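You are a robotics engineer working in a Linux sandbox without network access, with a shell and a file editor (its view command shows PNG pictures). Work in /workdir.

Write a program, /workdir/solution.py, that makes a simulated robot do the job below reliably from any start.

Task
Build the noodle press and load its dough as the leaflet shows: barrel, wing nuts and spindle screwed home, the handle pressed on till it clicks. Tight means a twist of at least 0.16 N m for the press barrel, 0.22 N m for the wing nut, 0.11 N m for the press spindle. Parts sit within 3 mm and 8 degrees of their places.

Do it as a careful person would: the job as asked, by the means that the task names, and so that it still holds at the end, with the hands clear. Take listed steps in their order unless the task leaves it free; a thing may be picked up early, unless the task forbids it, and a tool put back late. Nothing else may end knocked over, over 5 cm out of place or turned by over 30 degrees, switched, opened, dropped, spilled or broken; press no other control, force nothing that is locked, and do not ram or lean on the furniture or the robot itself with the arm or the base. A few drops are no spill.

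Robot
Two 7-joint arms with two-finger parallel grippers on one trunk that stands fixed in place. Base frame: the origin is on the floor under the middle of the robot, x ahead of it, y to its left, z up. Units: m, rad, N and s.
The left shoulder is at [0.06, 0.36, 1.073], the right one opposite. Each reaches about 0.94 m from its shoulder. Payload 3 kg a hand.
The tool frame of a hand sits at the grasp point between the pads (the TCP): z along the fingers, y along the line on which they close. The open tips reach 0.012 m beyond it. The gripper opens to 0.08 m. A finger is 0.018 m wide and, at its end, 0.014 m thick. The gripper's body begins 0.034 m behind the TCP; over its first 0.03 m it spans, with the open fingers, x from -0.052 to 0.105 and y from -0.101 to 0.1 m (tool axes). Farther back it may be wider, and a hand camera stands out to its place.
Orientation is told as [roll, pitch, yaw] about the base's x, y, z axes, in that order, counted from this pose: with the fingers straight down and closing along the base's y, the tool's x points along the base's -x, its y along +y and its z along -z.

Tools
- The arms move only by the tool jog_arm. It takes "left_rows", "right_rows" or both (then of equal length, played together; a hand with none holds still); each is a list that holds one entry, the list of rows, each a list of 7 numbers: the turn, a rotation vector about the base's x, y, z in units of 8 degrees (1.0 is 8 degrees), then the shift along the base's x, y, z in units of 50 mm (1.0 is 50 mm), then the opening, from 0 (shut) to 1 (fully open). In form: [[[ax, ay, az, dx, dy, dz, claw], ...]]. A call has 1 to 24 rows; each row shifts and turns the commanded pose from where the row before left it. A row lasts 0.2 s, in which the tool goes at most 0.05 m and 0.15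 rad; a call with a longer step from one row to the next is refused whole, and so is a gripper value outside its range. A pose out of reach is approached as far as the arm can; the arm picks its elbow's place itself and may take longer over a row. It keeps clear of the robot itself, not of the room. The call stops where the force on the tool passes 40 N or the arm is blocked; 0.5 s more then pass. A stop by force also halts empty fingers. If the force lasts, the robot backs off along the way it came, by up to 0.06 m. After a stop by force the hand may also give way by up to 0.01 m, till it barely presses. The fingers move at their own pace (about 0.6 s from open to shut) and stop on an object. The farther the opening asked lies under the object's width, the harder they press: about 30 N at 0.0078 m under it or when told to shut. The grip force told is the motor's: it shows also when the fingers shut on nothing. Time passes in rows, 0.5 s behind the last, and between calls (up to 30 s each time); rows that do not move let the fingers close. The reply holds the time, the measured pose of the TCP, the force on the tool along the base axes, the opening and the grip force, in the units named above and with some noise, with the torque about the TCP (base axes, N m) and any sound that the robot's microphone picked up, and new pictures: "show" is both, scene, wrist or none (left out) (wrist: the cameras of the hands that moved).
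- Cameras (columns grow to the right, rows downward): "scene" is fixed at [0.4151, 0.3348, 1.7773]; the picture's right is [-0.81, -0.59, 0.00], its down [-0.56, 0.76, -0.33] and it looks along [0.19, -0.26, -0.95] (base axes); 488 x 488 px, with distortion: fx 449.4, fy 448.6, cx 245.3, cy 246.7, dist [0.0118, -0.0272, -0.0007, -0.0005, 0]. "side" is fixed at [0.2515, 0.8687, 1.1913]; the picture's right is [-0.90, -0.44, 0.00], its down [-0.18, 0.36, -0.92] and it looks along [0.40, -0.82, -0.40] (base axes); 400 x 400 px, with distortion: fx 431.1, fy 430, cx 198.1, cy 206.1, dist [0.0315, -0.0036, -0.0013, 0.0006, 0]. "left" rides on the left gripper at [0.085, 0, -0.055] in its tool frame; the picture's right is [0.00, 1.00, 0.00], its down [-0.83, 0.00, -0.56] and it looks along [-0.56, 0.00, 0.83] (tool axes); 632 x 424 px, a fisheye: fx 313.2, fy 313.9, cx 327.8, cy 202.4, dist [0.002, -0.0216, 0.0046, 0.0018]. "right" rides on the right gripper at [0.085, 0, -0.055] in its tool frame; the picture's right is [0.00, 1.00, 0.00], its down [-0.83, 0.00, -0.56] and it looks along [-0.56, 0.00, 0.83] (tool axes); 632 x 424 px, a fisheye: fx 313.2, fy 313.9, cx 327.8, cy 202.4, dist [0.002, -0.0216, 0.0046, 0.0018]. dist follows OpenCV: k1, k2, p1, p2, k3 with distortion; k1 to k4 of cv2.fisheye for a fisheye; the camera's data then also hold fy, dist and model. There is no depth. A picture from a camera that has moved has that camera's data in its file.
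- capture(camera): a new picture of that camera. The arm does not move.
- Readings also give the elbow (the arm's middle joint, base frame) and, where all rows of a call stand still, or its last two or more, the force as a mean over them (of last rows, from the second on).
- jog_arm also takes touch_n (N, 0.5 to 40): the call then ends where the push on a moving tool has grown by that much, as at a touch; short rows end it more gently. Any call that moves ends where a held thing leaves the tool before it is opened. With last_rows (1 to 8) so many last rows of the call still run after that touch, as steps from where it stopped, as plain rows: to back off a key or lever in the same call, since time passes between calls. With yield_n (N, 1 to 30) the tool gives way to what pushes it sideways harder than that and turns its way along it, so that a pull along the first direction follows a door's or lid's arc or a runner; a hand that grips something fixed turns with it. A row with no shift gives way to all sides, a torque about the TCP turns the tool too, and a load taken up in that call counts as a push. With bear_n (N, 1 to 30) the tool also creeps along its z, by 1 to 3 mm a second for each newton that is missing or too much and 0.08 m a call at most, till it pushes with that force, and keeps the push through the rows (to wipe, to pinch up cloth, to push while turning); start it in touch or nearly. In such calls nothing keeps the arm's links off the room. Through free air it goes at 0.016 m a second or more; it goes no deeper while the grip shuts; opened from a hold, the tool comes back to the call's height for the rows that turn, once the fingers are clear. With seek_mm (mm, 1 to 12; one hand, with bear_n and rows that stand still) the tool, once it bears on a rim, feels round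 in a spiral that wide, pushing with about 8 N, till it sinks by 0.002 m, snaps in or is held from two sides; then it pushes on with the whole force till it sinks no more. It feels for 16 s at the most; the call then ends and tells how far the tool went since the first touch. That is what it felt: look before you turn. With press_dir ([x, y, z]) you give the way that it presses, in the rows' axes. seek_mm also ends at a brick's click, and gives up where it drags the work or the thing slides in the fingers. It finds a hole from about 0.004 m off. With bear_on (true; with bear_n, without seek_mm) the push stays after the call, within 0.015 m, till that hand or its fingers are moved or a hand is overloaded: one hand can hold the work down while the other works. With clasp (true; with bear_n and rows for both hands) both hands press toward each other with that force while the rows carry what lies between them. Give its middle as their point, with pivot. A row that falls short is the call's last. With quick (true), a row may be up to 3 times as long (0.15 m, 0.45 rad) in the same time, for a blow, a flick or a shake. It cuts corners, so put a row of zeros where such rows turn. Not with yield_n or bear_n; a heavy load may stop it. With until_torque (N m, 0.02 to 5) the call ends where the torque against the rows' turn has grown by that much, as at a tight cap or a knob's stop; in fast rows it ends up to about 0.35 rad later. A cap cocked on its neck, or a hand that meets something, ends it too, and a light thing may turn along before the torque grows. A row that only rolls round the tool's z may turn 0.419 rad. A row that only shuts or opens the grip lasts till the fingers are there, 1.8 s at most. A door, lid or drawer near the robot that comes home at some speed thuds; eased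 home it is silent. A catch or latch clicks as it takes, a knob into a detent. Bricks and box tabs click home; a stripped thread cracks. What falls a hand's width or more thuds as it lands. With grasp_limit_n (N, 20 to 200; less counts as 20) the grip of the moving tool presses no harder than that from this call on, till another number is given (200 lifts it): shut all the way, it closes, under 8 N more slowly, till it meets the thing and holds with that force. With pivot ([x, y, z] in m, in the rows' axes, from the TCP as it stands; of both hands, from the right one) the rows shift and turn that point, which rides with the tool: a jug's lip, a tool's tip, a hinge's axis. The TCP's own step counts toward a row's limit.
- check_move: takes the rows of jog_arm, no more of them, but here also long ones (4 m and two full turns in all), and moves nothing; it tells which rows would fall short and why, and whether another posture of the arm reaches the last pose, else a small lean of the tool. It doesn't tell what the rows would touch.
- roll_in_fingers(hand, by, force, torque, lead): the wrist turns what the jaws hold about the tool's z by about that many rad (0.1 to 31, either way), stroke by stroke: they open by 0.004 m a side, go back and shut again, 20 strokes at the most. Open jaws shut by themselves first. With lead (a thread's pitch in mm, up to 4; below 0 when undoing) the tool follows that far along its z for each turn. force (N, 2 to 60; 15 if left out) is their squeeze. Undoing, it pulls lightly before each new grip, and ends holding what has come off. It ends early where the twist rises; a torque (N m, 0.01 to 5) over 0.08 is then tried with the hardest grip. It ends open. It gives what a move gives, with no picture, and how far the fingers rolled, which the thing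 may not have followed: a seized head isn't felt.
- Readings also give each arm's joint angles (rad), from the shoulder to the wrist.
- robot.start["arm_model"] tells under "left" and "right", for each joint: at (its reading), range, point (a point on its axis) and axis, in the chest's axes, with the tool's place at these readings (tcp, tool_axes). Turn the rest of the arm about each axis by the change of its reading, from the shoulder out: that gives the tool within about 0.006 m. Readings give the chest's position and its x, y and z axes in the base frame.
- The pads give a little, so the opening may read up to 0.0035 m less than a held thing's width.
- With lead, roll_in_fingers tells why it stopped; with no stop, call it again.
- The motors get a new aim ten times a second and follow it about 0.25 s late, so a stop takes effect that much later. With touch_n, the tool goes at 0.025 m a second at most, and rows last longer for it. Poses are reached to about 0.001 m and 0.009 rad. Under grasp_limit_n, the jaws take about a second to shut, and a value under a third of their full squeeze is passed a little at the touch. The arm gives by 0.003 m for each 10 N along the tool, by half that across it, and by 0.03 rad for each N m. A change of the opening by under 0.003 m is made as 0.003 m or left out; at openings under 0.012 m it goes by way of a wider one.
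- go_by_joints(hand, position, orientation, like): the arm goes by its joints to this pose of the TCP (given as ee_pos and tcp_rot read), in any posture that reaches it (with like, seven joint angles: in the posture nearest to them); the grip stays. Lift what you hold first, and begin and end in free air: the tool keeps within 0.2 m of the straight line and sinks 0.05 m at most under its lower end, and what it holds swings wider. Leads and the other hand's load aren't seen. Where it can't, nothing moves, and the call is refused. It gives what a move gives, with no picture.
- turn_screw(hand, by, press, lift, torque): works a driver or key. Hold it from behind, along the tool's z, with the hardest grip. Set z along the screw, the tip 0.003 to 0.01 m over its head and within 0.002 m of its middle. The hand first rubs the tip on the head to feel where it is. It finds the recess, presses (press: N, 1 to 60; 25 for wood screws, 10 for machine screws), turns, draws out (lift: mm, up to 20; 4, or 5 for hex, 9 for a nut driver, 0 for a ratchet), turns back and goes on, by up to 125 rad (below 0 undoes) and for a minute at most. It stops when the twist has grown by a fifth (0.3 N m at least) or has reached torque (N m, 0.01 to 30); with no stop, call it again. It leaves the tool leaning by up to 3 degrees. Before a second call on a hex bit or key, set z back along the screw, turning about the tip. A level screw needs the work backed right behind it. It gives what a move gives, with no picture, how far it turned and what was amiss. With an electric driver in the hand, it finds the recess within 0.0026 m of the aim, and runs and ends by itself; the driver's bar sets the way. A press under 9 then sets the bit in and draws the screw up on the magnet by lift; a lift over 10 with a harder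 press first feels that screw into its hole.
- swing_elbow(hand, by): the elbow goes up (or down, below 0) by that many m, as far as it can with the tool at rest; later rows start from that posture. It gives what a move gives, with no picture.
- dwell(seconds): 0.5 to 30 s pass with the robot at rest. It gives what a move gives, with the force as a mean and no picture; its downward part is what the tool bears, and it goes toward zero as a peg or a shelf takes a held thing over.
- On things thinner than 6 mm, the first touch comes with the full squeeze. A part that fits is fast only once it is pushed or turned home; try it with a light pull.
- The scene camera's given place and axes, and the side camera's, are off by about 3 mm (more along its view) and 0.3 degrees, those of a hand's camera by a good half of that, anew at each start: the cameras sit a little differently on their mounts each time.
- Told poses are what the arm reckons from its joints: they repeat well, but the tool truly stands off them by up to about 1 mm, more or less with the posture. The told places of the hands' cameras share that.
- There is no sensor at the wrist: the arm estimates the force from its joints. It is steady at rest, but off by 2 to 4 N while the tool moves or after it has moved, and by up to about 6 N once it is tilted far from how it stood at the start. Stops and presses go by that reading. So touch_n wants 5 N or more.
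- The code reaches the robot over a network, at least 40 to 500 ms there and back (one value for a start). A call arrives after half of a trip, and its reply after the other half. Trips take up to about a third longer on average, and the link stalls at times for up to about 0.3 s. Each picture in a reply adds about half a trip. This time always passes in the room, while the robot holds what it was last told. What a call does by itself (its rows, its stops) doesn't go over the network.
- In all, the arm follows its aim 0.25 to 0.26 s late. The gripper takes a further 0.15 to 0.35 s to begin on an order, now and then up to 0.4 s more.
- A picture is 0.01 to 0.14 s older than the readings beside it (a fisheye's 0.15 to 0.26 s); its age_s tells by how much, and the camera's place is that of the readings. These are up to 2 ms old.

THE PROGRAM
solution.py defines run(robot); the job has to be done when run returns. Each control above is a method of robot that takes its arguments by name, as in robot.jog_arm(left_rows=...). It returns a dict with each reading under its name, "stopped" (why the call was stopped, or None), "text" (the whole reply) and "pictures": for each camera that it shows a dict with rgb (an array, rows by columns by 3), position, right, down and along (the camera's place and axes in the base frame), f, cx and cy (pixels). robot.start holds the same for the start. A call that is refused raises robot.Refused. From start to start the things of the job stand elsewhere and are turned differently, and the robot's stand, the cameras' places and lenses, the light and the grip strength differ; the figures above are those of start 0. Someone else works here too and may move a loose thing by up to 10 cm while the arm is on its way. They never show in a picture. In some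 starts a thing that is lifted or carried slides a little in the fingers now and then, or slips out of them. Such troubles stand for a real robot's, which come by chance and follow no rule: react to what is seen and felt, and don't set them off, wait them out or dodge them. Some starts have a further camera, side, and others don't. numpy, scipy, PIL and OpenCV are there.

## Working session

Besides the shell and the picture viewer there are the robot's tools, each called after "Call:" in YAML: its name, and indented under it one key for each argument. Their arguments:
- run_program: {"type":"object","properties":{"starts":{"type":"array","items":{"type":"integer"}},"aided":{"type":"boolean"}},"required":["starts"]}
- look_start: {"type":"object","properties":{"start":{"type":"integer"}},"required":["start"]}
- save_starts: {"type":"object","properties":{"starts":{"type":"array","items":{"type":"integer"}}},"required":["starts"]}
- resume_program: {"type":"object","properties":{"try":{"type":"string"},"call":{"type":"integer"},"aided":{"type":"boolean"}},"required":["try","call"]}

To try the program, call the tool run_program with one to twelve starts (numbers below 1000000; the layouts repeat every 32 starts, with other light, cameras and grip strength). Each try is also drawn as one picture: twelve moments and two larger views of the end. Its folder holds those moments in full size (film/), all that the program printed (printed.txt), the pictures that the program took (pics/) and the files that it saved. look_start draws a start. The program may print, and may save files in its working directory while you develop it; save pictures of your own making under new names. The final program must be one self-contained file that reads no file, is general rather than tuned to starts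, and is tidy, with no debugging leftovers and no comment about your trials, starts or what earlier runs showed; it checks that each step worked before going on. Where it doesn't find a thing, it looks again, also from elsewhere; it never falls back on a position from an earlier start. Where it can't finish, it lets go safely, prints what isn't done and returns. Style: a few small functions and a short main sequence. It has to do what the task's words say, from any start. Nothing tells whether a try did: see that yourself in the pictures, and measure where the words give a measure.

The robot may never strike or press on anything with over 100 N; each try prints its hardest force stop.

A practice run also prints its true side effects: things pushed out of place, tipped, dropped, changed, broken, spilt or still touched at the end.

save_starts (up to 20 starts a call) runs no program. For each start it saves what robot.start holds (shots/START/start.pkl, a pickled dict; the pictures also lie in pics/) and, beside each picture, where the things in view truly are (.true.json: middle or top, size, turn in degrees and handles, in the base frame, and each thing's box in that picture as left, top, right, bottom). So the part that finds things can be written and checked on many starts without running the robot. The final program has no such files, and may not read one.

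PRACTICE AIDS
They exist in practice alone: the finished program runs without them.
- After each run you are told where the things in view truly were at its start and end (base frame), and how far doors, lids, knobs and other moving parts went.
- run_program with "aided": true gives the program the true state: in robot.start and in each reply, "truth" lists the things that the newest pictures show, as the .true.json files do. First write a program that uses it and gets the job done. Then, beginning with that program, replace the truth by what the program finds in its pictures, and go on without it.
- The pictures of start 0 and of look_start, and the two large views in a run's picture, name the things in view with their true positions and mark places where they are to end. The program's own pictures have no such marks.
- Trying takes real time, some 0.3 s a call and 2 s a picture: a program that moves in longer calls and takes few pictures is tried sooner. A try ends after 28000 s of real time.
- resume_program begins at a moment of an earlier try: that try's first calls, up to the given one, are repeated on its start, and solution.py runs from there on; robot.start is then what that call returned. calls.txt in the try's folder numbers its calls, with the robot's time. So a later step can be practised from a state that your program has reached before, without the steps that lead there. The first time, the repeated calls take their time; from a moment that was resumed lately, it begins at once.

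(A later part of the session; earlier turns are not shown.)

```bash
cd /workdir; cat src/3_vision.py src/4_arm.py
```

```text
# ---------------------------------------------------------------- seeing

class View:
    """A picture from a hand's fisheye camera."""

    def __init__(self, picture, hand, mount):
        self.picture, self.hand = picture, hand
        u, _, vt = np.linalg.svd(np.array([picture['right'], picture['down'], picture['along']]).T)
        self.told = pose(picture['position'], u @ vt)
        self.image = cv2.GaussianBlur(picture['rgb'].astype(np.float32), (0, 0), 0.6)
        self.remount(mount)

    def remount(self, error):
        self.pose = self.told @ nudge(error)
        self.eye = self.pose[:3, 3]

    def project(self, points):
        lens, q = self.picture, (points - self.eye) @ self.pose[:3, :3]
        r = np.maximum(np.hypot(q[..., 0], q[..., 1]), 1e-12)
        angle = np.arctan2(r, q[..., 2])
        scale = angle * np.polyval([*lens['dist'][::-1], 1], angle ** 2) / r
        return q[..., :2] * scale[..., None] * [lens['f'], lens['fy']] + [lens['cx'] - 0.5, lens['cy'] - 0.5]

    def sample(self, pixels):
        return cv2.remap(self.image, pixels.astype(np.float32), None, cv2.INTER_CUBIC,
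                         borderMode=cv2.BORDER_REPLICATE)

    def sees(self, points, things=()):
        """Which points lie in the picture, hidden neither by the hand nor by the things."""
        pixels, size = self.project(points), np.array(self.image.shape[1::-1])
        seen = ((pixels > 5) & (pixels < size - 6)).all(1) & (norm(pixels - size / 2, axis=1) < 310)
        for (shape, T), margin in [(self.hand, 0.001)] + [(thing, -0.0002) for thing in things]:
            start = apply(inv(T), points)
            way = apply(inv(T), self.eye) - start
            for solid in shape:
                seen &= ~solid.hides(start, way, margin)
        return seen

    def outline(self, shape, T, others):
        edges = outline(shape, apply(inv(T), self.eye), max(0.0012, norm(T[:3, 3] - self.eye) / 110))
        return edges[self.sees(apply(T, edges[:, :3]), [(shape, T), *others])]

    def match(self, edges, T, reach):
        """For each outline point: the nearest edge in the picture, its normal and its weight."""
        points = apply(T, edges[:, :3])
        pixels = self.project(points)
        along = unit(self.project(points + edges[:, 3:] @ T[:3, :3].T * 1e-4) - pixels)
        normal = along[:, ::-1] * [1, -1]
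        steps = np.arange(-2 * np.ceil(2.5 * reach + 1), 2 * np.ceil(2.5 * reach + 1) + 1) / 2
        across = pixels[:, None] + normal[:, None] * steps[:, None]
        profile = sum(self.sample(across + along[:, None] * k) for k in (-1, 0, 1)) / 3
        slope = norm(profile[:, 2:] - profile[:, :-2], axis=2)
        before, peak, after, steps = slope[:, :-2], slope[:, 1:-1], slope[:, 2:], steps[2:-2]
        peak = np.where((peak >= after) & (peak > before), peak, 0)
        best = np.arange(len(edges)), (peak / (peak + 10) * np.exp(-0.5 * (steps / reach) ** 2)).argmax(1)
        bend = np.minimum((before - 2 * peak + after)[best], -1e-6)
        offset = steps[best[1]] + 0.25 * (before - after)[best] / bend * (peak[best] > 0)
        return pixels + normal * offset[:, None], normal, np.clip((peak[best] - 2.5) / 12, 0, 1)


def adjust(shape, views, place, slack, others=(), start=3):
    """Finds the numbers x, each within about its slack, for which the shape at place(x) fits the
    views best. Returns them with the share of the outline that lies on edges."""
    slack = np.asarray(slack, float)
    x, free = np.zeros(len(slack)), np.flatnonzero(slack)
    prior = 1 / slack[free] ** 2
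    for reach in [r for r in (12, 8, 6, 4, 3, 2, 1.5, 1, 1) if r <= start]:
        T = place(x)
        shown = [(view, view.outline(shape, T, others)) for view in views]
        shown = [(view, edges, *view.match(edges, T, reach)) for view, edges in shown if len(edges) > 8]
        if not shown:
            return x, 0.0

        def misses(trial):
            at = place(trial)
            return np.concatenate([((view.project(apply(at, edges[:, :3])) - found) * normal).sum(1)
                                   for view, edges, found, normal, _ in shown])

        weight, miss = np.concatenate([each[-1] for each in shown]), misses(x)
        slope = np.array([(misses(x + 1e-6 * np.eye(len(x))[i]) - miss) / 1e-6 for i in free]).T
        change = np.zeros(len(free))
        for _ in range(5):
            trust = weight / (1 + ((miss + slope @ change) / (0.5 * reach)) ** 2)
            change = -np.linalg.solve(slope.T @ (slope * trust[:, None]) + np.diag(prior),
                                      slope.T @ (trust * miss) + prior * x[free])
        x[free] += change
    place(x)
    return x, float(np.mean(np.minimum(1, 2 * weight) * np.exp(-0.5 * ((miss + slope @ change) / 0.6) ** 2)))


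def fit(shape, T, views, slack, others=(), start=3, about=None):
    """Refines a pose; slack is along and about the axes of the frame `about`, or the part's own."""
    frame = T if about is None else about
    back = inv(frame) @ T
    x, score = adjust(shape, views, lambda trial: frame @ nudge(trial) @ back, slack, others, start)
    return frame @ nudge(x) @ back, score


def best_of(fits):
    return max(fits, key=lambda each: each[1])


def search(shape, T, views, slack, others=(), start=4, about=None):
    """Like fit, but begins anew a slack's width to each side as long as the match is poor."""
    best = fit(shape, T, views, slack, others, start, about)
    for six in [share * row for size in (1, 0.5) for row in np.diag(slack) if row.any() for share in (size, -size)]:
        if best[1] > 0.55:
            break
        frame = best[0] if about is None else about
        best = best_of([best, fit(shape, frame @ nudge(six) @ inv(frame) @ best[0], views, slack, others, start, about)])
    return best


def likeness(image, colour):
    logs = np.log(image.clip(0) + 6)
    red, blue, spread = colour
    off = (logs[..., 0] - logs[..., 1] - red) ** 2 + (logs[..., 2] - logs[..., 1] - blue) ** 2
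    return np.exp(-0.5 * off / spread ** 2)


class Plan:
    """The workplace as seen from above, on a grid whose rows run along x."""
    CELL, COARSE = 0.0015, 8

    def __init__(self, views, behind=(0.1, 0.48), ahead=(0.42, 0.48)):
        self.views = views
        eyes = np.array([view.eye[:2] for view in views])
        self.corner = eyes.min(0) - behind
        self.count = ((eyes.max(0) + ahead - self.corner) / self.CELL // self.COARSE).astype(int)

    def point(self, cell):
        return self.corner + np.asarray(cell) * self.CELL

    def layers(self, z):
        """Each view laid on the level plane at z, with how well it sees each cell."""
        nodes = self.point(np.indices(self.count).transpose(1, 2, 0) * self.COARSE + (self.COARSE - 1) / 2)
        nodes = np.dstack([nodes, np.full(self.count, z)])
        size = tuple(self.count[::-1] * self.COARSE)
        for view in self.views:
            weight = view.sees(nodes.reshape(-1, 3)).reshape(self.count) * unit(view.eye - nodes)[..., 2] ** 6
            yield view.sample(cv2.resize(view.project(nodes), size)), cv2.resize(weight, size)

    def features(self, z, colour):
        """Edge direction as a doubled angle (two channels) and likeness to the colour."""
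        total, weights = 0, 0.03
        for image, weight in self.layers(z):
            gx, gy = cv2.Sobel(image, -1, 0, 1), cv2.Sobel(image, -1, 1, 0)
            edge = np.dstack([np.einsum('ijk,ijk->ij', gx - gy, gx + gy), np.einsum('ijk,ijk->ij', gx, 2 * gy)])
            edge /= np.hypot(edge[..., :1], edge[..., 1:]) + 60 ** 2
            total = total + np.dstack([edge, likeness(image, colour)]) * weight[..., None]
            weights = weights + weight[..., None]
        return cv2.GaussianBlur((total / weights).astype(np.float32), (0, 0), 0.8)

    def stencil(self, shape, yaw):
        """The features that the shape's face would show."""
        face, T = shape[0], upright((0, 0, 0), yaw)
        edges = outline(shape, UP, self.CELL / 2)
        edges = edges[(abs(edges[:, 2] - face.z1) < 0.0011) & (edges[:, 5] == 0)]
        half = int(norm(edges[:, :2], axis=1).max() / self.CELL) + 2
        cells = np.round(apply(T, edges[:, :3])[:, :2] / self.CELL).astype(int) + half
        doubled = 2 * (np.arctan2(edges[:, 4], edges[:, 3]) + yaw + np.pi / 2)
        stencil = np.zeros((2 * half + 1, 2 * half + 1, 3), np.float32)
        np.add.at(stencil, tuple(cells.T), np.c_[np.cos(doubled), np.sin(doubled), 0 * doubled] / len(edges))
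        grid = (np.indices(stencil.shape[:2]).reshape(2, -1).T - half) * self.CELL
        inside = distance([face], T, np.c_[grid, np.full(len(grid), face.z1)]) < 0.0004
        stencil[..., 2] = 0.5 * inside.reshape(stencil.shape[:2]) / inside.sum()
        return stencil

    def guesses(self, kind, count):
        """The poses at which the plan looks most like the part."""
        shape, peaks = SHAPES[kind], []
        yaws = np.arange(0, np.pi, 7.5 * DEG) if isinstance(shape[0], Block) else [0]
        for rest in LOOKS[kind].rests:
            features = self.features(TABLE + rest + shape[0].z1, LOOKS[kind].colour)
            for yaw in yaws:
                stencil = self.stencil(shape, yaw)
                scores = cv2.matchTemplate(features, stencil, cv2.TM_CCORR)
                for _ in range(count):
                    _, score, _, (column, row) = cv2.minMaxLoc(scores)
                    point = self.point(np.array([row, column]) + len(stencil) // 2)
                    peaks.append((score, upright((*point, TABLE + rest), yaw)))
                    cv2.circle(scores, (column, row), 14, 0, -1)
        best = []
        for score, T in sorted(peaks, key=lambda peak: -peak[0]):
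            if len(best) < count and all(apart(T, other) > 0.02 for _, other in best):
                best.append((score, T))
        return best


class Table:
    """Tells where the table top is bare."""

    def __init__(self, views, stand):
        self.plan = Plan(views)
        around = apply(stand, outline([Block(0.105, 0.075, 0, 0, edges='t')], UP, 0.004)[:, :3])
        colours = np.vstack([view.sample(view.project(around)[None])[0][view.sees(around)] for view in views])
        red, green, blue = np.log(np.median(colours, axis=0) + 6)
        bare = self.plan.features(TABLE, (red - green, blue - green, 0.11))[..., 2] > 0.45
        bare = cv2.morphologyEx(bare.astype(np.uint8), cv2.MORPH_CLOSE, np.ones((3, 3)))
        self.bare = np.pad(bare[1:-1, 1:-1], 1)

    def cells(self, points):
        return np.round((points[:, :2] - self.plan.corner) / Plan.CELL).astype(int).clip(0, np.array(self.bare.shape) - 1)

    def room(self, lifted=()):
        """A function for the distance from points to anything but bare table, once the parts are lifted."""
        bare = self.bare.copy()
        for part in lifted:
            hull = cv2.convexHull(self.cells(apply(part.pose, skeleton(part.shape[:1])))[:, ::-1].astype(np.int32))
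            cv2.fillConvexPoly(bare, hull, 1)
            cv2.polylines(bare, [hull], True, 1, 13)
        rooms = cv2.distanceTransform(bare, cv2.DIST_L2, 3) * Plan.CELL
        return lambda points: rooms[tuple(self.cells(points).T)].min()


def refine(kind, T, views, others=(), method=fit):
    """Fits a loose part to the views. Plates may lie aslant on a tray's rim; the rest keep their level."""
    aslant = (0.004, 0.12, 0.08) if kind in PLATES else (0, 0, 0)
    yaw = 0.1 if kind in ('stand', *PLATES, *WINGED) else 0
    return method(SHAPES[kind], T, views, (0.005, 0.005, *aslant, yaw), others, 4)


def refine_level(kind, T, views, others):
    """Fits a loose part on whichever level suits the views best: table, tray or rest."""
    tries = []
    for rest in (0, 0.004, 0.013):
        sight = T[:3, 3] - views[0].eye
        tries.append(refine(kind, pose(sight * (TABLE + rest - T[2, 3]) / sight[2]) @ T, views, others))
    return max(tries, key=lambda each: each[1] + 0.05 * (abs(each[0][2, 3] - T[2, 3]) < 0.001))


def refine_turned(kind, T, views, others=()):
    """Fits a loose part, also trying the turns that its top face does not tell."""
    if kind in PLATES:
        turns = [(roll, 0, 0) for roll in (0, -0.4, 0.4)]
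    else:
        turns = [UP * yaw for yaw in (np.arange(-4, 5) * 20 * DEG if kind in WINGED else [0])]
    return best_of(refine(kind, T @ pose(axes=turn(each)), views, others) for each in turns)


def sightings(kind, plan, known, keen):
    """Where parts of this kind may be, away from the known things, each with a score near 1 if it is good."""
    for look, guess in plan.guesses(kind, 8 if keen else 5):
        if look > (0.3 if keen else 0.41) * LOOKS[kind].good and all(apart(guess, T) > 0.025 for _, T in known):
            views = sorted(plan.views, key=lambda view: apart(view.pose, guess))[:2]
            T, score = refine_turned(kind, guess, views)
            if keen and score > 0.4:
                T, score = refine(kind, T, views, (), search)
            if apart(T, guess) < 0.02:
                yield (look + score) / LOOKS[kind].good, kind, T


def recognise(kinds, plans, known, keen):
    """Finds parts of these kinds, the best matches first, no two in one place. A keen search takes fainter ones."""
    missing, found = list(kinds), []
    seen = [each for kind in sorted(set(kinds)) for plan in plans for each in sightings(kind, plan, known, keen)]
    for score, kind, T in sorted(seen, key=lambda each: -each[0]):
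        taken = known + [(part.shape, part.pose) for part in found]
        centre = apply(T, [[0, 0, 0.005]])
        if score > (0.69 if keen else 0.75) and kind in missing and all(
                apart(T, at) > 0.025 and distance(shape, at, centre)[0] > 0.005 for shape, at in taken):
            missing.remove(kind)
            found.append(Part(kind, T))
    return found


# ---------------------------------------------------------------- moving

class Arm:
    """One arm. It is kept in an upright plane through its shoulder, the elbow up."""
    UPPER, LOWER, REACH = 0.3266, 0.3928, 0.713

    def __init__(self, robot, name):
        self.robot, self.name, self.side = robot, name, 1 if name == 'left' else -1
        self.shoulder = np.array([0.06, 0.36 * self.side, 1.073])
        self.home = tool((0.42, 0.04 + 0.37 * self.side, 1.05))
        self.reply, self.opening, self.mount = robot.start, 0.08, np.zeros(6)
        self.part, self.hold, self.clicked = None, None, False

    def read(self, key):
        return np.array(self.reply[f'{self.name}_{key}'])

    @property
    def now(self):
        return tool(self.read('ee_pos'), *self.read('tcp_rot')[::-1])

    @property
    def yaw(self):
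        return tool_angles(self.now)[2]

    @property
    def width(self):
        return float(self.read('gripper_width'))

    def wrist(self, T):
        """The wrist's bearing from the shoulder, how far out it is and how far up."""
        axis = T[:3, 2]
        point = T[:3, 3] - 0.207 * axis - self.shoulder
        out = point * [1, 1, 0]
        point -= 0.088 * unit(out - (out @ axis) * axis)
        return np.arctan2(point[1], point[0]), np.hypot(*point[:2]), point[2]

    def stretch(self, T):
        return np.hypot(*self.wrist(T)[1:])

    def roll(self, T):
        """The last joint's angle, which is 0 with the camera toward the shoulder."""
        return wrap(self.side * (tool_angles(T)[2] - self.wrist(T)[0]) + 0.785) - 0.785

    def strain(self, T):
        """0 for an easy pose, more toward the arm's limits, infinite beyond them."""
        if T[2, 2] > -np.cos(37 * DEG) or self.stretch(T) > self.REACH or not -3.45 < self.roll(T) < 1.85:
            return np.inf
        return 25 * max(0, self.stretch(T) - 0.695) + 0.1 * abs(self.roll(T) + 0.2)

    def posture(self, T):
        bearing, out, up = self.wrist(T)
        a, b, d = self.UPPER, self.LOWER, np.hypot(out, up)
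        shoulder = np.arctan2(out, up) - np.arccos(min(1, (a * a + d * d - b * b) / (2 * a * d))) - 0.2554
        elbow = np.arctan2(out, up) + np.arccos(min(1, (b * b + d * d - a * a) / (2 * b * d))) + 0.2116 - shoulder
        return [-self.side * bearing, shoulder, 0, elbow, 0, np.pi - shoulder - elbow, self.roll(T)]

    def drawn_in(self, T):
        """The pose, brought toward the shoulder as far as it takes to reach it."""
        inward = pose(0.003 * unit((self.shoulder - T[:3, 3]) * [1, 1, 0]))
        while self.stretch(T) > 0.708:
            T = inward @ T
        return T

    def rows(self, shift=(0, 0, 0), spin=(0, 0, 0), count=1):
        row = [*np.divide(spin, 8 * DEG * count), *np.divide(shift, 0.05 * count), self.opening / 0.08]
        return [[float(value) for value in row]] * count

    def jog(self, rows, **options):
        """Plays the rows; tells whether they ran to their end."""
        for first in range(0, len(rows), 24):
            self.reply = self.robot.jog_arm(**{f'{self.name}_rows': [rows[first:first + 24]]}, **options)
            self.clicked |= any(sound in str(self.reply.get('heard')) for sound in ('snap', 'click'))
            if self.reply['stopped']:
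                return False
        return True

    def path(self, *legs):
        """Rows through the legs, each a pose and the step by which to go there."""
        rows, at = [], self.now
        for goal, step in legs:
            shift, spin = (goal - at)[:3, 3], twist(at, goal)
            rows += self.rows(shift, spin, int(max(norm(shift) / step, norm(spin) / 0.12)) + 1)
            at = goal
        return rows

    def move(self, *legs, rest=2):
        return self.jog(self.path(*legs) + self.rows() * rest)

    def feel(self, *legs):
        """Moves and stops at a touch; tells whether the way was free."""
        return self.jog(self.path(*legs), touch_n=6)

    def grip(self, opening, rows=2):
        self.opening = opening
        self.jog(self.rows() * rows)

    def settle(self, goal, point=(0, 0, 0), within=0.0004):
        """Brings a point of the tool frame exactly to where the goal has it."""
        for gain in (1, 0.8, 0.8, 0.8):
            now = self.now
            miss, spin = apply(goal, point) - apply(now, point), twist(now, goal)
            if norm(miss * [1, 1, 0.25]) < within and norm(spin) < 18 * within:
                break
            axes = turn(gain * spin) @ now[:3, :3]
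            self.move((pose(apply(now, point) + gain * miss - axes @ point, axes), 0.008), rest=1)

    def travel(self, goal):
        """Goes by the joints, through free air."""
        self.reply = self.robot.go_by_joints(
            hand=self.name, position=goal[:3, 3].tolist(), orientation=tool_angles(goal).tolist(),
            like=[float(angle) for angle in self.posture(goal)])

    def look(self):
        picture = self.robot.capture(camera=self.name)['pictures'][self.name]
        return View(picture, (fingers(self.width) + PALM, self.now), self.mount)

    def holds(self, force=0.3):
        """Whether the fingers are on the part; a faint grip is read a second time."""
        if self.read('grip_force') < force:
            self.grip(self.opening)
        width = GRIPS[self.part.kind].width
        return abs(self.width - width) < min(0.012, 0.7 * width) and self.read('grip_force') >= force
```

```bash
cd /workdir; cat src/5_plan.py; sed -n 1,250p src/6_job.py
```

```text
# ---------------------------------------------------------------- choosing grips and places

def awkwardness(arm, T, part, at, things):
    """How hard it is for the arm to hold the part, lying at `at`, from the tool pose T."""
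    strain = arm.strain(T)
    if strain == np.inf:
        return strain
    jaws = fingers(GRIPS[part.kind].opening)
    room = min(gap(jaws, T, things) + 0.003, gap(BODY, T, things + [(part.shape, at)]),
               apply(T, skeleton(BODY))[:, 2].min() - TABLE - 0.013,
               apply(T, skeleton(jaws))[:, 2].min() - TABLE + 0.004)
    return np.inf if room < 0.002 else strain + 60 * max(0, 0.014 - room)


def grips(part):
    """The ways to grip a part, as costs with tool poses in the part's frame."""
    grip = GRIPS[part.kind]
    most = 60 if part.kind in PLATES else 30
    for yaw, pitch in product(np.arange(0, 360, 5) * DEG, np.arange(-most, most + 1, 10) * DEG):
        skew = abs(np.sin(yaw)) * (part.kind in WINGED)
        if skew > 0.3:
            continue
        corner = turn([0, pitch, 0]) @ [0.0095 * np.sign(pitch), 0, -0.012]
        back = -corner[0] * (abs(pitch) > 35 * DEG)
        T = upright((0, 0, 0), yaw) @ tool((back, grip.aside, grip.tip - corner[2]), 0, pitch)
        yield 2.5 * abs(pitch) + 0.5 * (pitch != 0) + 1.5 * skew, T


def stroke_start(arm, kind, seat):
    """The tool's yaw at which each stroke of a screwed part begins."""
    middle = arm.wrist(tool(seat[:3, 3]))[0] - 0.5 * arm.side
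    if kind == 'barrel':
        middle = min(heading(seat), heading(seat) + np.pi, key=lambda yaw: abs(wrap(yaw - middle + 0.3 * arm.side)))
    return middle + THREADS[kind].stroke / 2


def choose_seat(arm, part, hold, seat, things):
    """The cost and the pose of the part, turned on its seat as suits the hand that holds it."""
    if part.kind in THREADS:
        yaws = [stroke_start(arm, part.kind, seat) - tool_angles(seat @ inv(hold))[2]]
    else:
        yaws = np.arange(0, 2 * np.pi, np.pi if part.kind in (*PLATES, 'handle') else 5 * DEG)
    seats = [seat @ upright((0, 0, 0), yaw) for yaw in yaws]
    return cheapest([(arm.strain(at @ inv(hold)), at) for at in seats],
                    lambda at: awkwardness(arm, at @ inv(hold), part, at, things))


def choose_grip(arm, part, things, seat=None):
    """The best tool pose in the part's frame; for a plate, if it can be, one that also serves on the seat."""
    def extra(grip):
        cost = awkwardness(arm, part.pose @ grip, part, part.pose, things)
        if cost < np.inf and seat is not None and part.kind in PLATES:
            cost += min(5, choose_seat(arm, part, inv(grip), seat, things)[0])
        return cost

    now = inv(part.pose) @ arm.now
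    return cheapest([(cost + arm.strain(part.pose @ grip) + 0.02 * norm(now[:3, :3] - grip[:3, :3]), grip)
                     for cost, grip in grips(part)], extra)[1]


def choose_spot(arm, room, stand, things):
    """Where to lay the held part on the bare table: the tool's pose for it and the part's, once it lies."""
    part, points = arm.part, skeleton(arm.part.shape)
    options = []
    for x, y, yaw in product(np.arange(0.35, 0.8, 0.025), np.arange(-0.1, 0.6, 0.025), np.arange(0, 2 * np.pi, 30 * DEG)):
        flat = upright((x, y * arm.side, TABLE), yaw)
        if apart(flat, stand) > 0.2 and arm.stretch(tool(flat[:3, 3])) < 0.68 and room(apply(flat, points[::4])) > 0.015:
            options += [(2 * apart(flat, arm.now) + 3 * abs(lean), (flat, lean)) for lean in np.arange(-2, 3) * 15 * DEG]

    def leaned(flat, lean):
        at = flat @ pose(axes=turn(lean * arm.hold[1, :3]))
        return raised(at, TABLE - apply(at, points)[:, 2].min())

    def extra(choice):
        at = leaned(*choice)
        return np.inf if gap(part.shape, at, things) < 0.02 else awkwardness(arm, at @ inv(arm.hold), part, at, things)

    choice = cheapest(options, extra)[1]
    return choice and (leaned(*choice) @ inv(arm.hold), choice[0])


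# ---------------------------------------------------------------- the job

# Where the hands look from, as x, y of the left hand, y of the right one, and yaw; a second round if need be.
SURVEYS = ([(x, 0.3, -0.22, 0) for x in (0.7, 0.55, 0.4)], [(x, 0.4, -0.16, -80 * DEG) for x in (0.8, 0.62, 0.44)])
SEEN = 0.3


class Job:
    def __init__(self, robot):
        self.robot, self.arms = robot, (Arm(robot, 'left'), Arm(robot, 'right'))
        self.parts, self.stand, self.table, self.steps = [], None, None, list(STEPS)

    def things(self, *without):
        return [(part.shape, part.pose) for part in self.parts if part not in without]

    def loose(self, kind):
        return [part for part in self.parts if part.kind == kind and not part.mounted]

    def arm_for(self, part):
        return min(self.arms, key=lambda arm: arm.stretch(tool(part.pose[:3, 3])))

    def base(self, step):
        """The mounted part on which the step's part is centred."""
        return next((part for part in self.parts if part.mounted and part.kind == step.on), None)

    def seat(self, step, height):
        T = self.stand.pose @ pose((step.x, 0, height))
        if self.base(step):
            T[:2, 3] = self.base(step).pose[:2, 3]
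        return T

    def move_stand(self, T):
        """Notes the stand's new pose, with all that is mounted on it."""
        if abs(wrap(heading(T) - heading(self.stand.pose))) > np.pi / 2:
            T = T @ upright((0, 0, 0), np.pi)
        change = T @ inv(self.stand.pose)
        for part in self.parts:
            if part.mounted:
                part.pose = change @ part.pose

    # ------------------------------------------------------------ getting about

    def ceiling(self, arm):
        """The height at which the hand and its load pass over everything."""
        top = max([TABLE + POST_TOP] + [apply(T, skeleton(shape))[:, 2].max() for shape, T in self.things(arm.part)])
        below = apply(arm.hold, skeleton(arm.part.shape))[:, 2].max() if arm.part else 0
        return top + 0.035 + max(0.04, below)

    def rise(self, arm):
        """Straight up out of whatever is near, then on to the ceiling."""
        height = self.ceiling(arm)
        for _ in range(3):
            now = arm.now
            if now[2, 3] > height - 0.008:
                return
            clear = no_lower(now, min(height, max(now[2, 3] + 0.06, TABLE + 0.16)))
            arm.jog(arm.rows() + arm.path((raised(now, 0.007), 0.008), (clear, 0.018),
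                                          (arm.drawn_in(no_lower(now, height)), 0.035)) + arm.rows())
        if arm.now[2, 3] < height - 0.02:
            raise Trouble(f'the {arm.name} hand is caught')

    def cruise(self, arm, goal):
        """Up and across, to over the goal."""
        over = arm.drawn_in(no_lower(goal, self.ceiling(arm)))
        if min(apart(arm.now, goal), apart(arm.now, over)) > 0.015 or norm(twist(arm.now, goal)) > 0.3:
            self.rise(arm)
            arm.travel(over)

    def descend(self, arm, goal):
        """To the goal from above, slowing down at the end."""
        self.cruise(arm, goal)
        heights = [z for z in (TABLE + POST_TOP + 0.01, goal[2, 3] + 0.02) if goal[2, 3] + 0.015 < z < arm.now[2, 3] - 0.01]
        arm.move(*[(arm.drawn_in(no_lower(goal, z)), 0.03) for z in sorted(heights, reverse=True)], (goal, 0.011))

    def park(self, *arms):
        for arm in arms:
            if apart(arm.now, arm.home) > 0.13 or arm.now[2, 3] < 0.97:
                self.rise(arm)
                self.cruise(arm, arm.home)

    def view_over(self, arm, T):
        """A picture from over T, with the other hand out of the way."""
        self.park(*[other for other in self.arms if other is not arm])
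        self.rise(arm)
        self.cruise(arm, T)
        return arm.look()

    # ------------------------------------------------------------ finding

    def survey(self, with_stand):
        """Finds all loose parts anew, and the stand if asked."""
        self.parts = [part for part in self.parts if part.mounted]
        missing, plans = ['stand'] * with_stand + [step.kind for step in self.steps], []
        for arm in self.arms:
            if arm.width < 0.075:
                self.rise(arm)
                arm.grip(0.08, 1)
        for stations in SURVEYS:
            plans += [Plan([self.view_over(arm, tool((x, ys[i], 1.06), yaw)) for x, *ys, yaw in stations])
                      for i, arm in enumerate(self.arms)]
            for part in recognise(missing, plans, [] if 'stand' in missing else self.things(), keen=len(plans) > 2):
                missing.remove(part.kind)
                if part.kind == 'stand' and self.stand:
                    self.move_stand(part.pose)
                else:
                    self.stand = part if part.kind == 'stand' else self.stand
                    self.parts.append(part)
            if not missing:
                break
        if not self.stand:
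            raise Trouble('the stand was not found')
        self.table = Table([view for plan in plans for view in plan.views], self.stand.pose)

    def calibrate(self, arm):
        """Finds how the camera sits on its mount, from four looks at the stand."""
        stand = self.stand.pose
        views = [self.view_over(arm, tool((*stand[:2, 3], z), arm.side * yaw * DEG) @ pose((0.06, 0, 0)))
                 for yaw, z in ((60, 1.03), (0, 1.0), (-60, 1.03), (-115, 1.0))]

        def place(x):
            for view in views:
                view.remount(x[6:])
            return stand @ nudge(x[:6])

        slack = [0.01, 0.01, 0.0003, 0, 0, 0.05] + [0.002] * 3 + [0.004] * 3
        x, score = adjust(self.stand.shape, views, place, slack, self.things(self.stand), start=8)
        if score < SEEN:
            raise StandMoved('the stand is not where it was seen')
        arm.mount = x[6:]
        self.move_stand(stand @ nudge(x[:6] * [1, 1, 0, 0, 0, 1]))

    def hiding(self, arm, part):
        """All that may hide the part from the arm's camera."""
        return self.things(part, arm.part) + ([(arm.part.shape, arm.now @ arm.hold)] if arm.part else [])

    def follow_stand(self, arm, view):
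        """Notes where the view shows the stand; tells whether it does."""
        T, score = refine('stand', self.stand.pose, [view], self.hiding(arm, self.stand), search)
        if score < SEEN:
            known = self.stand.pose
            for _, guess in Plan([view], 0.33, 0.33).guesses('stand', 3):
                self.move_stand(guess)
                T, score = best_of([(T, score), refine('stand', guess, [view], self.hiding(arm, self.stand), search)])
                self.move_stand(known)
        if score >= SEEN:
            self.move_stand(T)
        return score >= SEEN

    # ------------------------------------------------------------ making room

    def overreach(self, stand):
        """By how much the hardest step would overstretch its arm with the stand there."""
        return max([-1] + [arm.stretch(tool(apply(stand, [step.x, 0, step.entry + GRIPS[step.kind].tip + 0.03]))) - 0.705
                           for step in self.steps for arm in map(self.arm_for, self.loose(step.kind))])

    def choose_stand_place(self, lifted):
        room, base = self.table.room([self.stand, *lifted]), skeleton(self.stand.shape[:1])
        shifts = product(np.arange(-0.24, 0.03, 0.01), np.arange(-0.14, 0.15, 0.01), [0])

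        def extra(T):
            free = room(apply(T, base))
            return np.inf if free < 0.01 or self.overreach(T) > -0.003 else 4 * max(0, 0.022 - free)

        return cheapest([(norm(shift), pose(shift) @ self.stand.pose) for shift in shifts], extra)[1]

    def bring_stand_near(self, excess):
        """Sees to it that the arms reach all of the press, clearing plates out of the way."""
        if self.overreach(self.stand.pose) <= excess:
            return
        goal = self.choose_stand_place([])
        if goal is not None:
            self.carry_stand(goal)
            return
        plates = [part for kind in PLATES for part in self.loose(kind)]
        goal = self.choose_stand_place(plates)
        if goal is None:
            raise Trouble('there is no room for the stand within reach')
        plate = min(plates, key=lambda part: gap(part.shape, part.pose, [(self.stand.shape, goal)]))
        self.pick(self.arm_for(plate), plate)
        self.put_down(self.arm_for(plate), goal)
        raise Retry(f'the {plate.kind} was cleared away')

    def post_grip(self, arm):
        """The hand on the nearer post, leaning away from the other one, and the way out from there."""
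        stand = self.stand.pose
        out = stand[:3, 0] * np.sign(stand[1, 0]) * arm.side
        leans = [tool(stand[:3, 3] + POST * out + 0.162 * UP, np.arctan2(-out[1], -out[0]), -lean * DEG)
                 for lean in (22, 26, 30, 34)]
        return next((T for T in leans if arm.stretch(raised(T, 0.04)) < 0.705), leans[-1]), pose(0.07 * out)

    def both(self, opening, shift, count):
        """Moves both hands alike; tells whether both still hold their posts."""
        self.arms[0].opening = self.arms[1].opening = opening
        rows = {f'{arm.name}_rows': [arm.rows(shift, count=count) + arm.rows()] for arm in self.arms}
        self.arms[0].reply = self.arms[1].reply = self.robot.jog_arm(**rows)
        return not self.arms[0].reply['stopped'] and all(0.003 < arm.width < 0.012 for arm in self.arms)

    def carry_stand(self, goal):
        """Carries the stand by its two posts, just over the table."""
        views = []
        for arm in self.arms:
            grip, out = self.post_grip(arm)
            arm.opening = 0.04
            self.descend(arm, arm.drawn_in(raised(out @ grip, 0.05)))
            views.append(arm.look())
        T, score = fit(self.stand.shape, self.stand.pose, views, (0.01, 0.01, 0, 0, 0, 0.2), self.things(self.stand), 8)
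        if score < SEEN / 2:
            raise StandMoved('the stand is not where it was seen')
        self.move_stand(T)
        for arm in self.arms:
            grip = self.post_grip(arm)[0]
            arm.move((raised(grip, 0.045), 0.015), rest=0)
            arm.feel((grip, 0.004))
        before = self.arms[0].now
        if self.both(0, (0, 0, 0), 2):
            if self.both(0, 0.018 * UP, 5):
                self.both(0, (goal - T)[:3, 3], int(apart(goal, T) / 0.007) + 4)
            self.both(0, -0.018 * UP, 9)
        self.move_stand(pose((self.arms[0].now - before)[:3, 3] * [1, 1, 0]) @ T)
        self.both(0.04, (0, 0, 0), 1)
        self.both(0.04, 0.05 * UP, 4)
        for arm in self.arms:
            arm.move((arm.drawn_in(self.post_grip(arm)[1] @ arm.now), 0.02), rest=0)

    # ------------------------------------------------------------ taking and putting down

    def grip_pose(self, arm, part, seat):
        grip = choose_grip(arm, part, self.things(part), seat)
        if grip is None:
            raise Retry(f'there is no free grip on the {part.kind}')
        return part.pose @ grip

    def pick(self, arm, part, seat=None):
        """Takes a part, after a look from high above and one from close by."""
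        arm.opening = GRIPS[part.kind].opening
        views = [self.view_over(arm, self.grip_pose(arm, part, seat))]
        for _ in range(4):
            self.locate(part, views[:1] + views[1:][-1:])
            goal = self.grip_pose(arm, part, seat)
            if len(views) > 1 and apart(arm.now, goal) < 0.012 and norm(twist(arm.now, goal)) < 0.3:
                break
            self.descend(arm, raised(goal, 0.04))
            views.append(arm.look())
        arm.feel((raised(goal, 0.028), 0.005), (goal, 0.004))
        arm.part = part
        if arm.now[2, 3] > goal[2, 3] + 0.005 or not self.close(arm):
            self.give_up(arm, Retry(f'the {part.kind} was missed'), carried=False)
        arm.hold = inv(arm.now) @ part.pose
        arm.hold[1, 3] -= apply(arm.hold, [0, 0, GRIPS[part.kind].tip + 0.005])[1] + GRIPS[part.kind].aside
        self.rise(arm)
```

```bash
cd /workdir; sed -n 251,490p src/6_job.py; cat dev/spy.py; cat dev/brief.sh
```

```text
        self.check_hold(arm)

    def locate(self, part, views):
        others = self.things(part)
        T, score = refine(part.kind, part.pose, views, others, search)
        if part.kind in PLATES + WINGED:
            T, score = refine(part.kind, refine_turned(part.kind, T, views, others)[0], views, others, search)
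        if len(views) > 1 and part.kind not in PLATES and T[2, 3] < TABLE + 0.02:
            T, score = refine_level(part.kind, T, views, others)
        if score < SEEN:
            raise Retry(f'the {part.kind} is not where it was seen')
        part.pose = T

    def close(self, arm):
        """Shuts the grip; on dough only as far as it takes to hold it."""
        for opening in ((0.039, 0.036, 0.033) if arm.part.kind == 'dough' else (0,)):
            arm.grip(opening, 6 if opening else 2)
            if arm.holds(0.7):
                return True
        return False

    def check_hold(self, arm):
        if not arm.holds():
            self.give_up(arm, Retry(f'the {arm.part.kind} slipped'), carried=arm.width > 0.0008)

    def release(self, arm):
        arm.opening, arm.part = GRIPS[arm.part.kind].opening, None
        self.rise(arm)

    def put_down(self, arm, stand):
        """Puts the held part back; a plate goes on the bare table, clear of the stand's place."""
        part = arm.part
        spot = part.kind in PLATES and choose_spot(arm, self.table.room(), stand, self.things(part))
        goal, part.pose = spot or (part.pose @ inv(arm.hold), part.pose)
        self.descend(arm, raised(goal, 0.045))
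        arm.feel((raised(goal, 0.008), 0.004), (raised(goal, -0.006), 0.002))
        self.release(arm)

    def give_up(self, arm, reason, carried=True):
        """Empties the hand and ends this try at the step."""
        if carried:
            self.put_down(arm, self.stand.pose)
        else:
            self.release(arm)
        raise reason

    # ------------------------------------------------------------ building

    def measure_hold(self, arm, view):
        """Finds how the part really sits in the fingers: it may have slid, or turned about the pads."""
        part, now, yaw = arm.part, arm.now, 0.03 * (arm.part.kind in PLATES + WINGED)
        slid = search(part.shape, now @ arm.hold, [view], (0.002, 0.0007, 0.003, 0, 0, yaw), about=now)
        turned = search(part.shape, slid[0], [view], (0.002, 0.0007, 0.003, 0, 0.06, yaw), about=now)
        plainly = turned[1] > slid[1] + 0.04 and norm(twist(slid[0], turned[0])) > 0.04
        T, score = turned if plainly or part.kind in PLATES else slid
        if score > SEEN:
            arm.hold = inv(now) @ T

    def measure(self, arm, step):
        """Finds the held part and its place in one picture."""
        self.check_hold(arm)
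        view, base = arm.look(), self.base(step)
        if step.kind != 'dough':
            self.measure_hold(arm, view)
        if not self.follow_stand(arm, view):
            self.give_up(arm, StandMoved('the stand is not where it was seen'))
        if base:
            T, score = fit(base.shape, base.pose, [view], (0.001, 0.001, 0, 0, 0, 0), self.hiding(arm, base))
            if score > SEEN:
                base.pose = T

    def aim(self, arm, step):
        """A function for the tool pose that holds the part at a height over its seat, turned as suits the hand."""
        at = choose_seat(arm, arm.part, arm.hold, self.seat(step, step.stop), self.things(arm.part))[1]
        if at is None:
            self.give_up(arm, Retry(f'the {step.kind} needs another grip'))
        turned = inv(self.seat(step, step.stop)) @ at
        return lambda height: self.seat(step, height) @ turned @ inv(arm.hold)

    def insert(self, arm, step):
        """Brings the held part over its place and lowers it home."""
        self.cruise(arm, self.aim(arm, step)(step.entry))
        self.measure(arm, step)
        goal = self.aim(arm, step)
        for _ in range(3):
            self.descend(arm, goal(step.entry + 0.016))
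            self.measure(arm, step)
            arm.settle(goal(step.entry + 0.005), arm.hold[:3, 3], 0.0008 if step.kind in LOOSE_FITS else 0.0004)
            if self.lower(arm, goal(step.stop)[2, 3]):
                return
            arm.move((no_lower(arm.now, goal(step.entry + 0.01)[2, 3]), 0.006), rest=0)
        self.give_up(arm, Retry(f'the {step.kind} does not go into its place'))

    def lower(self, arm, z):
        """Lowers the hand to z, feeling for the way in where the part catches."""
        for tries_left in (2, 1, 0):
            now = arm.now
            way = now[2, 3] - z + 0.002
            legs = [(0.024, 0.002), (way - 0.008, 0.005)] if way > 0.045 else []
            arm.feel(*[(raised(now, -depth), step) for depth, step in legs + [(way, 0.002)]])
            if arm.now[2, 3] < z + 0.003:
                return True
            if arm.part.kind == 'dough' or not tries_left or not arm.holds():
                return False
            arm.jog(arm.rows() * 4, bear_n=8, seek_mm=3, press_dir=[0, 0, -1])

    def regrip(self, arm, thread, yaw, shift=(0, 0, 0)):
        """Lets go of a screwed part, turns the hand back to the yaw and takes hold again."""
        arm.opening, back = thread.opening, wrap(yaw - arm.yaw - 2.5) + 2.5
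        rows = arm.rows(shift) + arm.rows(spin=UP * back, count=int(abs(back) / 0.38) + 1) + arm.rows()
        arm.opening = 0
        arm.jog(rows + arm.rows())
        if not arm.holds():
            self.give_up(arm, Retry(f'the {arm.part.kind} was lost while turning it'), carried=False)

    def square_up(self, arm, thread, yaw):
        """Sees to it that the hand stands upright and centred on a part that rests on its thread."""
        goal = tool(apply(arm.now @ arm.hold, UP * (GRIPS[arm.part.kind].tip + 0.012)), yaw)
        if norm((goal - arm.now)[:3, 3] * [1, 1, 0.6]) > 0.002 or norm(twist(arm.now, goal)) > 0.03:
            arm.grip(thread.opening)
            arm.move((goal, 0.004))
            arm.settle(goal)
            self.regrip(arm, thread, yaw)

    def screw(self, arm, step):
        """Turns the part in strokes till its twist stops the hand twice in a row. If the pads only
        slide on it, a light pull tells whether it is fast."""
        thread, home = THREADS[step.kind], self.seat(step, step.seat + GRIPS[step.kind].tip + 0.012)
        start, nearly = stroke_start(arm, step.kind, home), 2 * np.pi * thread.turns - 1.2
        self.square_up(arm, thread, start)
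        turned, left, stopped, began, aimed = 0, thread.stroke, False, arm.now, arm.now[:3, 3]
        while turned < nearly + 4 * np.pi:
            if left < 0.1:
                shift = 0.7 * (pivot(began, arm.now) - aimed) * [1, 1, 0]
                self.regrip(arm, thread, start, shift)
                left, began, aimed = thread.stroke, arm.now, aimed + shift
            gentle = stopped or turned > nearly - 0.1
            angle, before = left if gentle else min(left, nearly - turned), arm.yaw
            feed = np.clip(arm.now[2, 3] - home[2, 3], 0, thread.pitch * angle / (2 * np.pi))
            rows = arm.rows(-UP * feed) + arm.rows(spin=-UP * angle, count=int(angle / (0.07 if gentle else 0.28)) + 1)
            ran = arm.jog(rows, until_torque=thread.twist + 0.16 if gentle else 0.55)
            angle = wrap(before - arm.yaw - 2.5) + 2.5
            if stopped and not ran and angle < 0.2:
                return
            turned, left, stopped = turned + angle, left - angle, not ran
        if arm.feel((raised(arm.now, 0.008), 0.002)):
            self.give_up(arm, Retry(f'the {step.kind} does not take its thread'))

    def press_on(self, arm):
        """Presses the handle down till it clicks, with the shut fingertips if the grip is not enough."""
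        for force in (16, 24, 20, 30):
            if arm.clicked:
                return
            if force == 20:
                arm.grip(GRIPS['handle'].opening)
                arm.move((raised(arm.now, 0.022), 0.008))
                arm.grip(0)
            arm.jog(arm.rows() * 12, bear_n=force)
        if not arm.clicked:
            raise Trouble('the handle does not click')

    def inspect(self, arm, part, step):
        """Checks by eye that the part is on its seat, if need be from other sides."""
        play = 0.002 if step.kind in LOOSE_FITS else 0.0005
        for side in (0, 1.2, -1.2):
            seat = self.seat(step, step.seat)
            view = self.view_over(arm, tool(seat[:3, 3], arm.wrist(seat)[0] + side)) if side else arm.look()
            self.follow_stand(arm, view)
            T = pose(self.seat(step, step.seat)[:3, 3], part.pose[:3, :3])
            slack = (play, play, 0.002, 0, 0, 0.2 * (step.kind in WINGED))
            found, score = search(part.shape, T, [view], slack, self.things(part), start=3)
            if score > SEEN / 2 and apart(found, T) < 0.005 and abs(found[2, 3] - T[2, 3]) < 0.006:
                part.pose, part.mounted = T, True
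                return
        raise Retry(f'the {step.kind} is not on its seat')

    def do(self, step):
        parts = self.loose(step.kind)
        if len(parts) < sum(other.kind == step.kind for other in self.steps):
            raise Retry(f'a {step.kind} is not to be seen')
        part, arm = parts[0], self.arm_for(parts[0])
        self.bring_stand_near(0.007)
        self.pick(arm, part, self.seat(step, step.stop))
        arm.clicked = False
        self.insert(arm, step)
        before = arm.now
        if step.kind in THREADS:
            self.screw(arm, step)
        if step.kind == 'handle':
            self.press_on(arm)
        part.pose = self.seat(step, step.seat)
        if step.kind in WINGED:
            part.pose = upright(part.pose[:3, 3], heading(before @ arm.hold) + arm.yaw - tool_angles(before)[2])
        self.release(arm)
        self.inspect(arm, part, step)
        self.steps.remove(step)

    def prepare(self):
        self.bring_stand_near(0)
        for arm in self.arms[::-1]:
            self.calibrate(arm)
        self.bring_stand_near(0.004)

    def persist(self, action, *arguments):
        """Carries out an action, looking at everything anew before each further try."""
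        for tries_left in range(4, -1, -1):
            try:
                return action(*arguments)
            except Retry as reason:
                if not tries_left:
                    raise Trouble(reason) from None
                print(f'Looking again: {reason}.')
                self.survey(isinstance(reason, StandMoved))

    def finish(self):
        """Lets go of what is still held and takes the hands away."""
        for arm in self.arms:
            if arm.part and apart(arm.now, self.stand.pose) < 0.07 and arm.now[2, 3] < self.ceiling(arm) - 0.03:
                self.release(arm)
            elif arm.part:
                self.put_down(arm, self.stand.pose)
            self.park(arm)


def run(robot):
    job = Job(robot)
    try:
        job.survey(with_stand=True)
        job.persist(job.prepare)
        for step in STEPS:
            job.persist(job.do, step)
        print('The press is built and loaded.')
    except (Trouble, robot.Refused) as reason:
        print(f'Stopped: {reason}. Not done: ' + ', '.join(step.name for step in job.steps) + '.')
    try:
        job.finish()
    except (Trouble, robot.Refused) as reason:
        print(f'The hands could not be taken away: {reason}.')
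"""Development logging around main.py: writes log.txt and fits.pkl in the run's folder."""
import sys,time,pickle,traceback
sys.path.insert(0,'/workdir/dev')
import main as M, numpy as np
from main import *
LOG=open('log.txt','w'); FITS=[]; CALLS=[]; N=[0,0.]; T0=time.time(); RETRIES=[0]; LIMIT=[3,1500]
class Abort(BaseException): pass
def log(*a): print('#%d %.0fs r%.0f'%(*N,time.time()-T0),*a,file=LOG,flush=True)
def mm(v): return np.round(np.asarray(v)*1000,1).tolist()
def fmt(T): return ('%s%s'%(mm(T[:3,3]),np.round(Rotation.from_matrix(T[:3,:3]).as_euler('xyz',degrees=True),1).tolist())).replace(', ',',')
def chain():
    f=sys._getframe(2); out=[]
    while f: out.append(f.f_code.co_name); f=f.f_back
    return [o for o in out if o not in ('jog','move','feel','call','w','wait','<listcomp>')][:1]
class Spy:
    def __init__(s,robot): s.r=robot; s.start=robot.start; s.Refused=robot.Refused
    def __getattr__(s,f):
        def call(**k):
            if N[1]>LIMIT[1]: raise Abort('sim time')
            r=getattr(s.r,f)(**k); N[0]+=1; N[1]=r.get('time',N[1])
            if f=='capture': r['pictures'][k['camera']]['n']=N[0]
            CALLS.append((N[0],f,chain(),k,dict({a:b for a,b in r.items() if a not in('pictures','text')},real=time.time()-T0)))
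            h='left' if 'left_rows' in k or k.get('hand')=='left' else 'right'
            if f!='capture' and (r['stopped'] or r.get('heard') or 'bear_n' in k):
                log('   ',chain()[0],h,mm(r[h+'_ee_pos']),'F',list(r[h+'_force']),'Tz',r[h+'_wrist_torque'][2],'w',r[h+'_gripper_width'],'g',r[h+'_grip_force'],str(r['stopped']).replace('the force on the tool changed by as much as was asked','TOUCH').split('; the commanded')[0][-70:],r.get('heard',''))
            return r
        return call
def stack():
    f=sys._getframe(2); names=[]
    while f: names.append(f.f_code.co_name); f=f.f_back
    return names
SKIP=('refine','<genexpr>','<listcomp>','w','search','fit','best_of','refine_turned','refine_level')
def record(fn,name):
    def w(shape,T,views,slack,others=(),*a,**k):
        R,sc=fn(shape,T,views,slack,others,*a,**k); names=stack()
        if 'sightings' not in names and not (name=='fit' and 'search' in names):
            kind=[x for x in SHAPES if SHAPES[x]==shape]; tag=[n for n in names if n not in SKIP][0]; about=k.get('about')
            FITS.append(dict(tag=tag,kind=kind[0] if kind else None,shape=shape,T0=T,T=R,score=sc,slack=slack,others=list(others),about=about,views=[(v.picture.get('n'),{k:x for k,x in v.picture.items() if k!='rgb'},v.hand,v.pose) for v in views]))
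            if tag in('measure_hold','follow_stand','measure','inspect','carry_stand'):
                F=T if about is None else about; log('   ',tag,kind[0],'%.2f'%sc,'d',fmt(inv(F)@R@inv(T)@F))
        return R,sc
    return w
M.fit=record(M.fit,'fit'); M.search=record(M.search,'search')
M.refine.__defaults__=((),M.fit)
def wrapm(name,before=None,after=None):
    f=getattr(M.Job,name)
    def w(self,*a,**k):
        if before: log(name,before(self,*a,**k))
        try: r=f(self,*a,**k)
        except (M.Retry,M.Trouble) as e:
            if not hasattr(e,'told'):
                e.told=1; log('!!',name,e); RETRIES[0]+=1
                if RETRIES[0]>LIMIT[0]: raise Abort('retries')
            raise
        if after: log('   ',name,after(self,r,*a,**k))
        return r
    setattr(M.Job,name,w)
def rel(j,a): return fmt(inv(j.stand.pose)@a.now@a.hold)
wrapm('survey',after=lambda j,r,*a,**k:' '.join('%s%s'%(p.kind[:4],np.round(p.pose[:3,3]*1000).astype(int).tolist()) for p in j.parts if not p.mounted or p is j.stand).replace(', ',','))
wrapm('calibrate',after=lambda j,r,a:'%s mount %s stand %s'%(a.name,mm(a.mount),fmt(j.stand.pose)))
wrapm('carry_stand',before=lambda j,s:fmt(s))
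wrapm('do',before=lambda j,s:s.name)
wrapm('locate',after=lambda j,r,p,v:'%s %s %.2f'%(p.kind,fmt(p.pose),max([f['score'] for f in FITS[-14:] if f['T'] is p.pose]+[0])))
wrapm('close',after=lambda j,r,a:'%s w %.4f g %.1f open %.3f z %.1f'%(r,a.width,a.read('grip_force'),a.opening,a.now[2,3]*1000))
wrapm('lower',after=lambda j,r,a,z:'%s %s F %s'%(r,rel(j,a),a.read('force').tolist()))
wrapm('put_down',before=lambda j,a,s:a.part.kind)
wrapm('screw',after=lambda j,r,a,s:'z %.1f Tz %.2f'%(a.now[2,3]*1000,a.read('wrist_torque')[2]))
def go(robot,fn=None,retries=3,seconds=1500):
    LIMIT[:]=retries,seconds
    try: (fn or M.run)(Spy(robot))
    except (Exception,Abort): log(traceback.format_exc()); print(traceback.format_exc()[-300:])
    finally:
        log('END'); pickle.dump(FITS,open('fits.pkl','wb')); pickle.dump(CALLS,open('calls.pkl','wb'))
#!/bin/bash
# brief.sh RUN : the log without routine lines
grep -vE "(follow_stand stand|measure_hold [a-z]+|measure [a-z]+|inspect [a-z]+) 0\.[5-9]" $1/log.txt | grep -vE "locate .* 0\.[5-9][0-9]$|close True|screw z|  File|^    " | sed -E 's/stopped in row//; s/\((left|right) hand\)//; s/the torque grew by the amount asked/TQ/; s/ r[0-9]+ +/ /; s/, /,/g' | cut -c1-${2:-150}
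```

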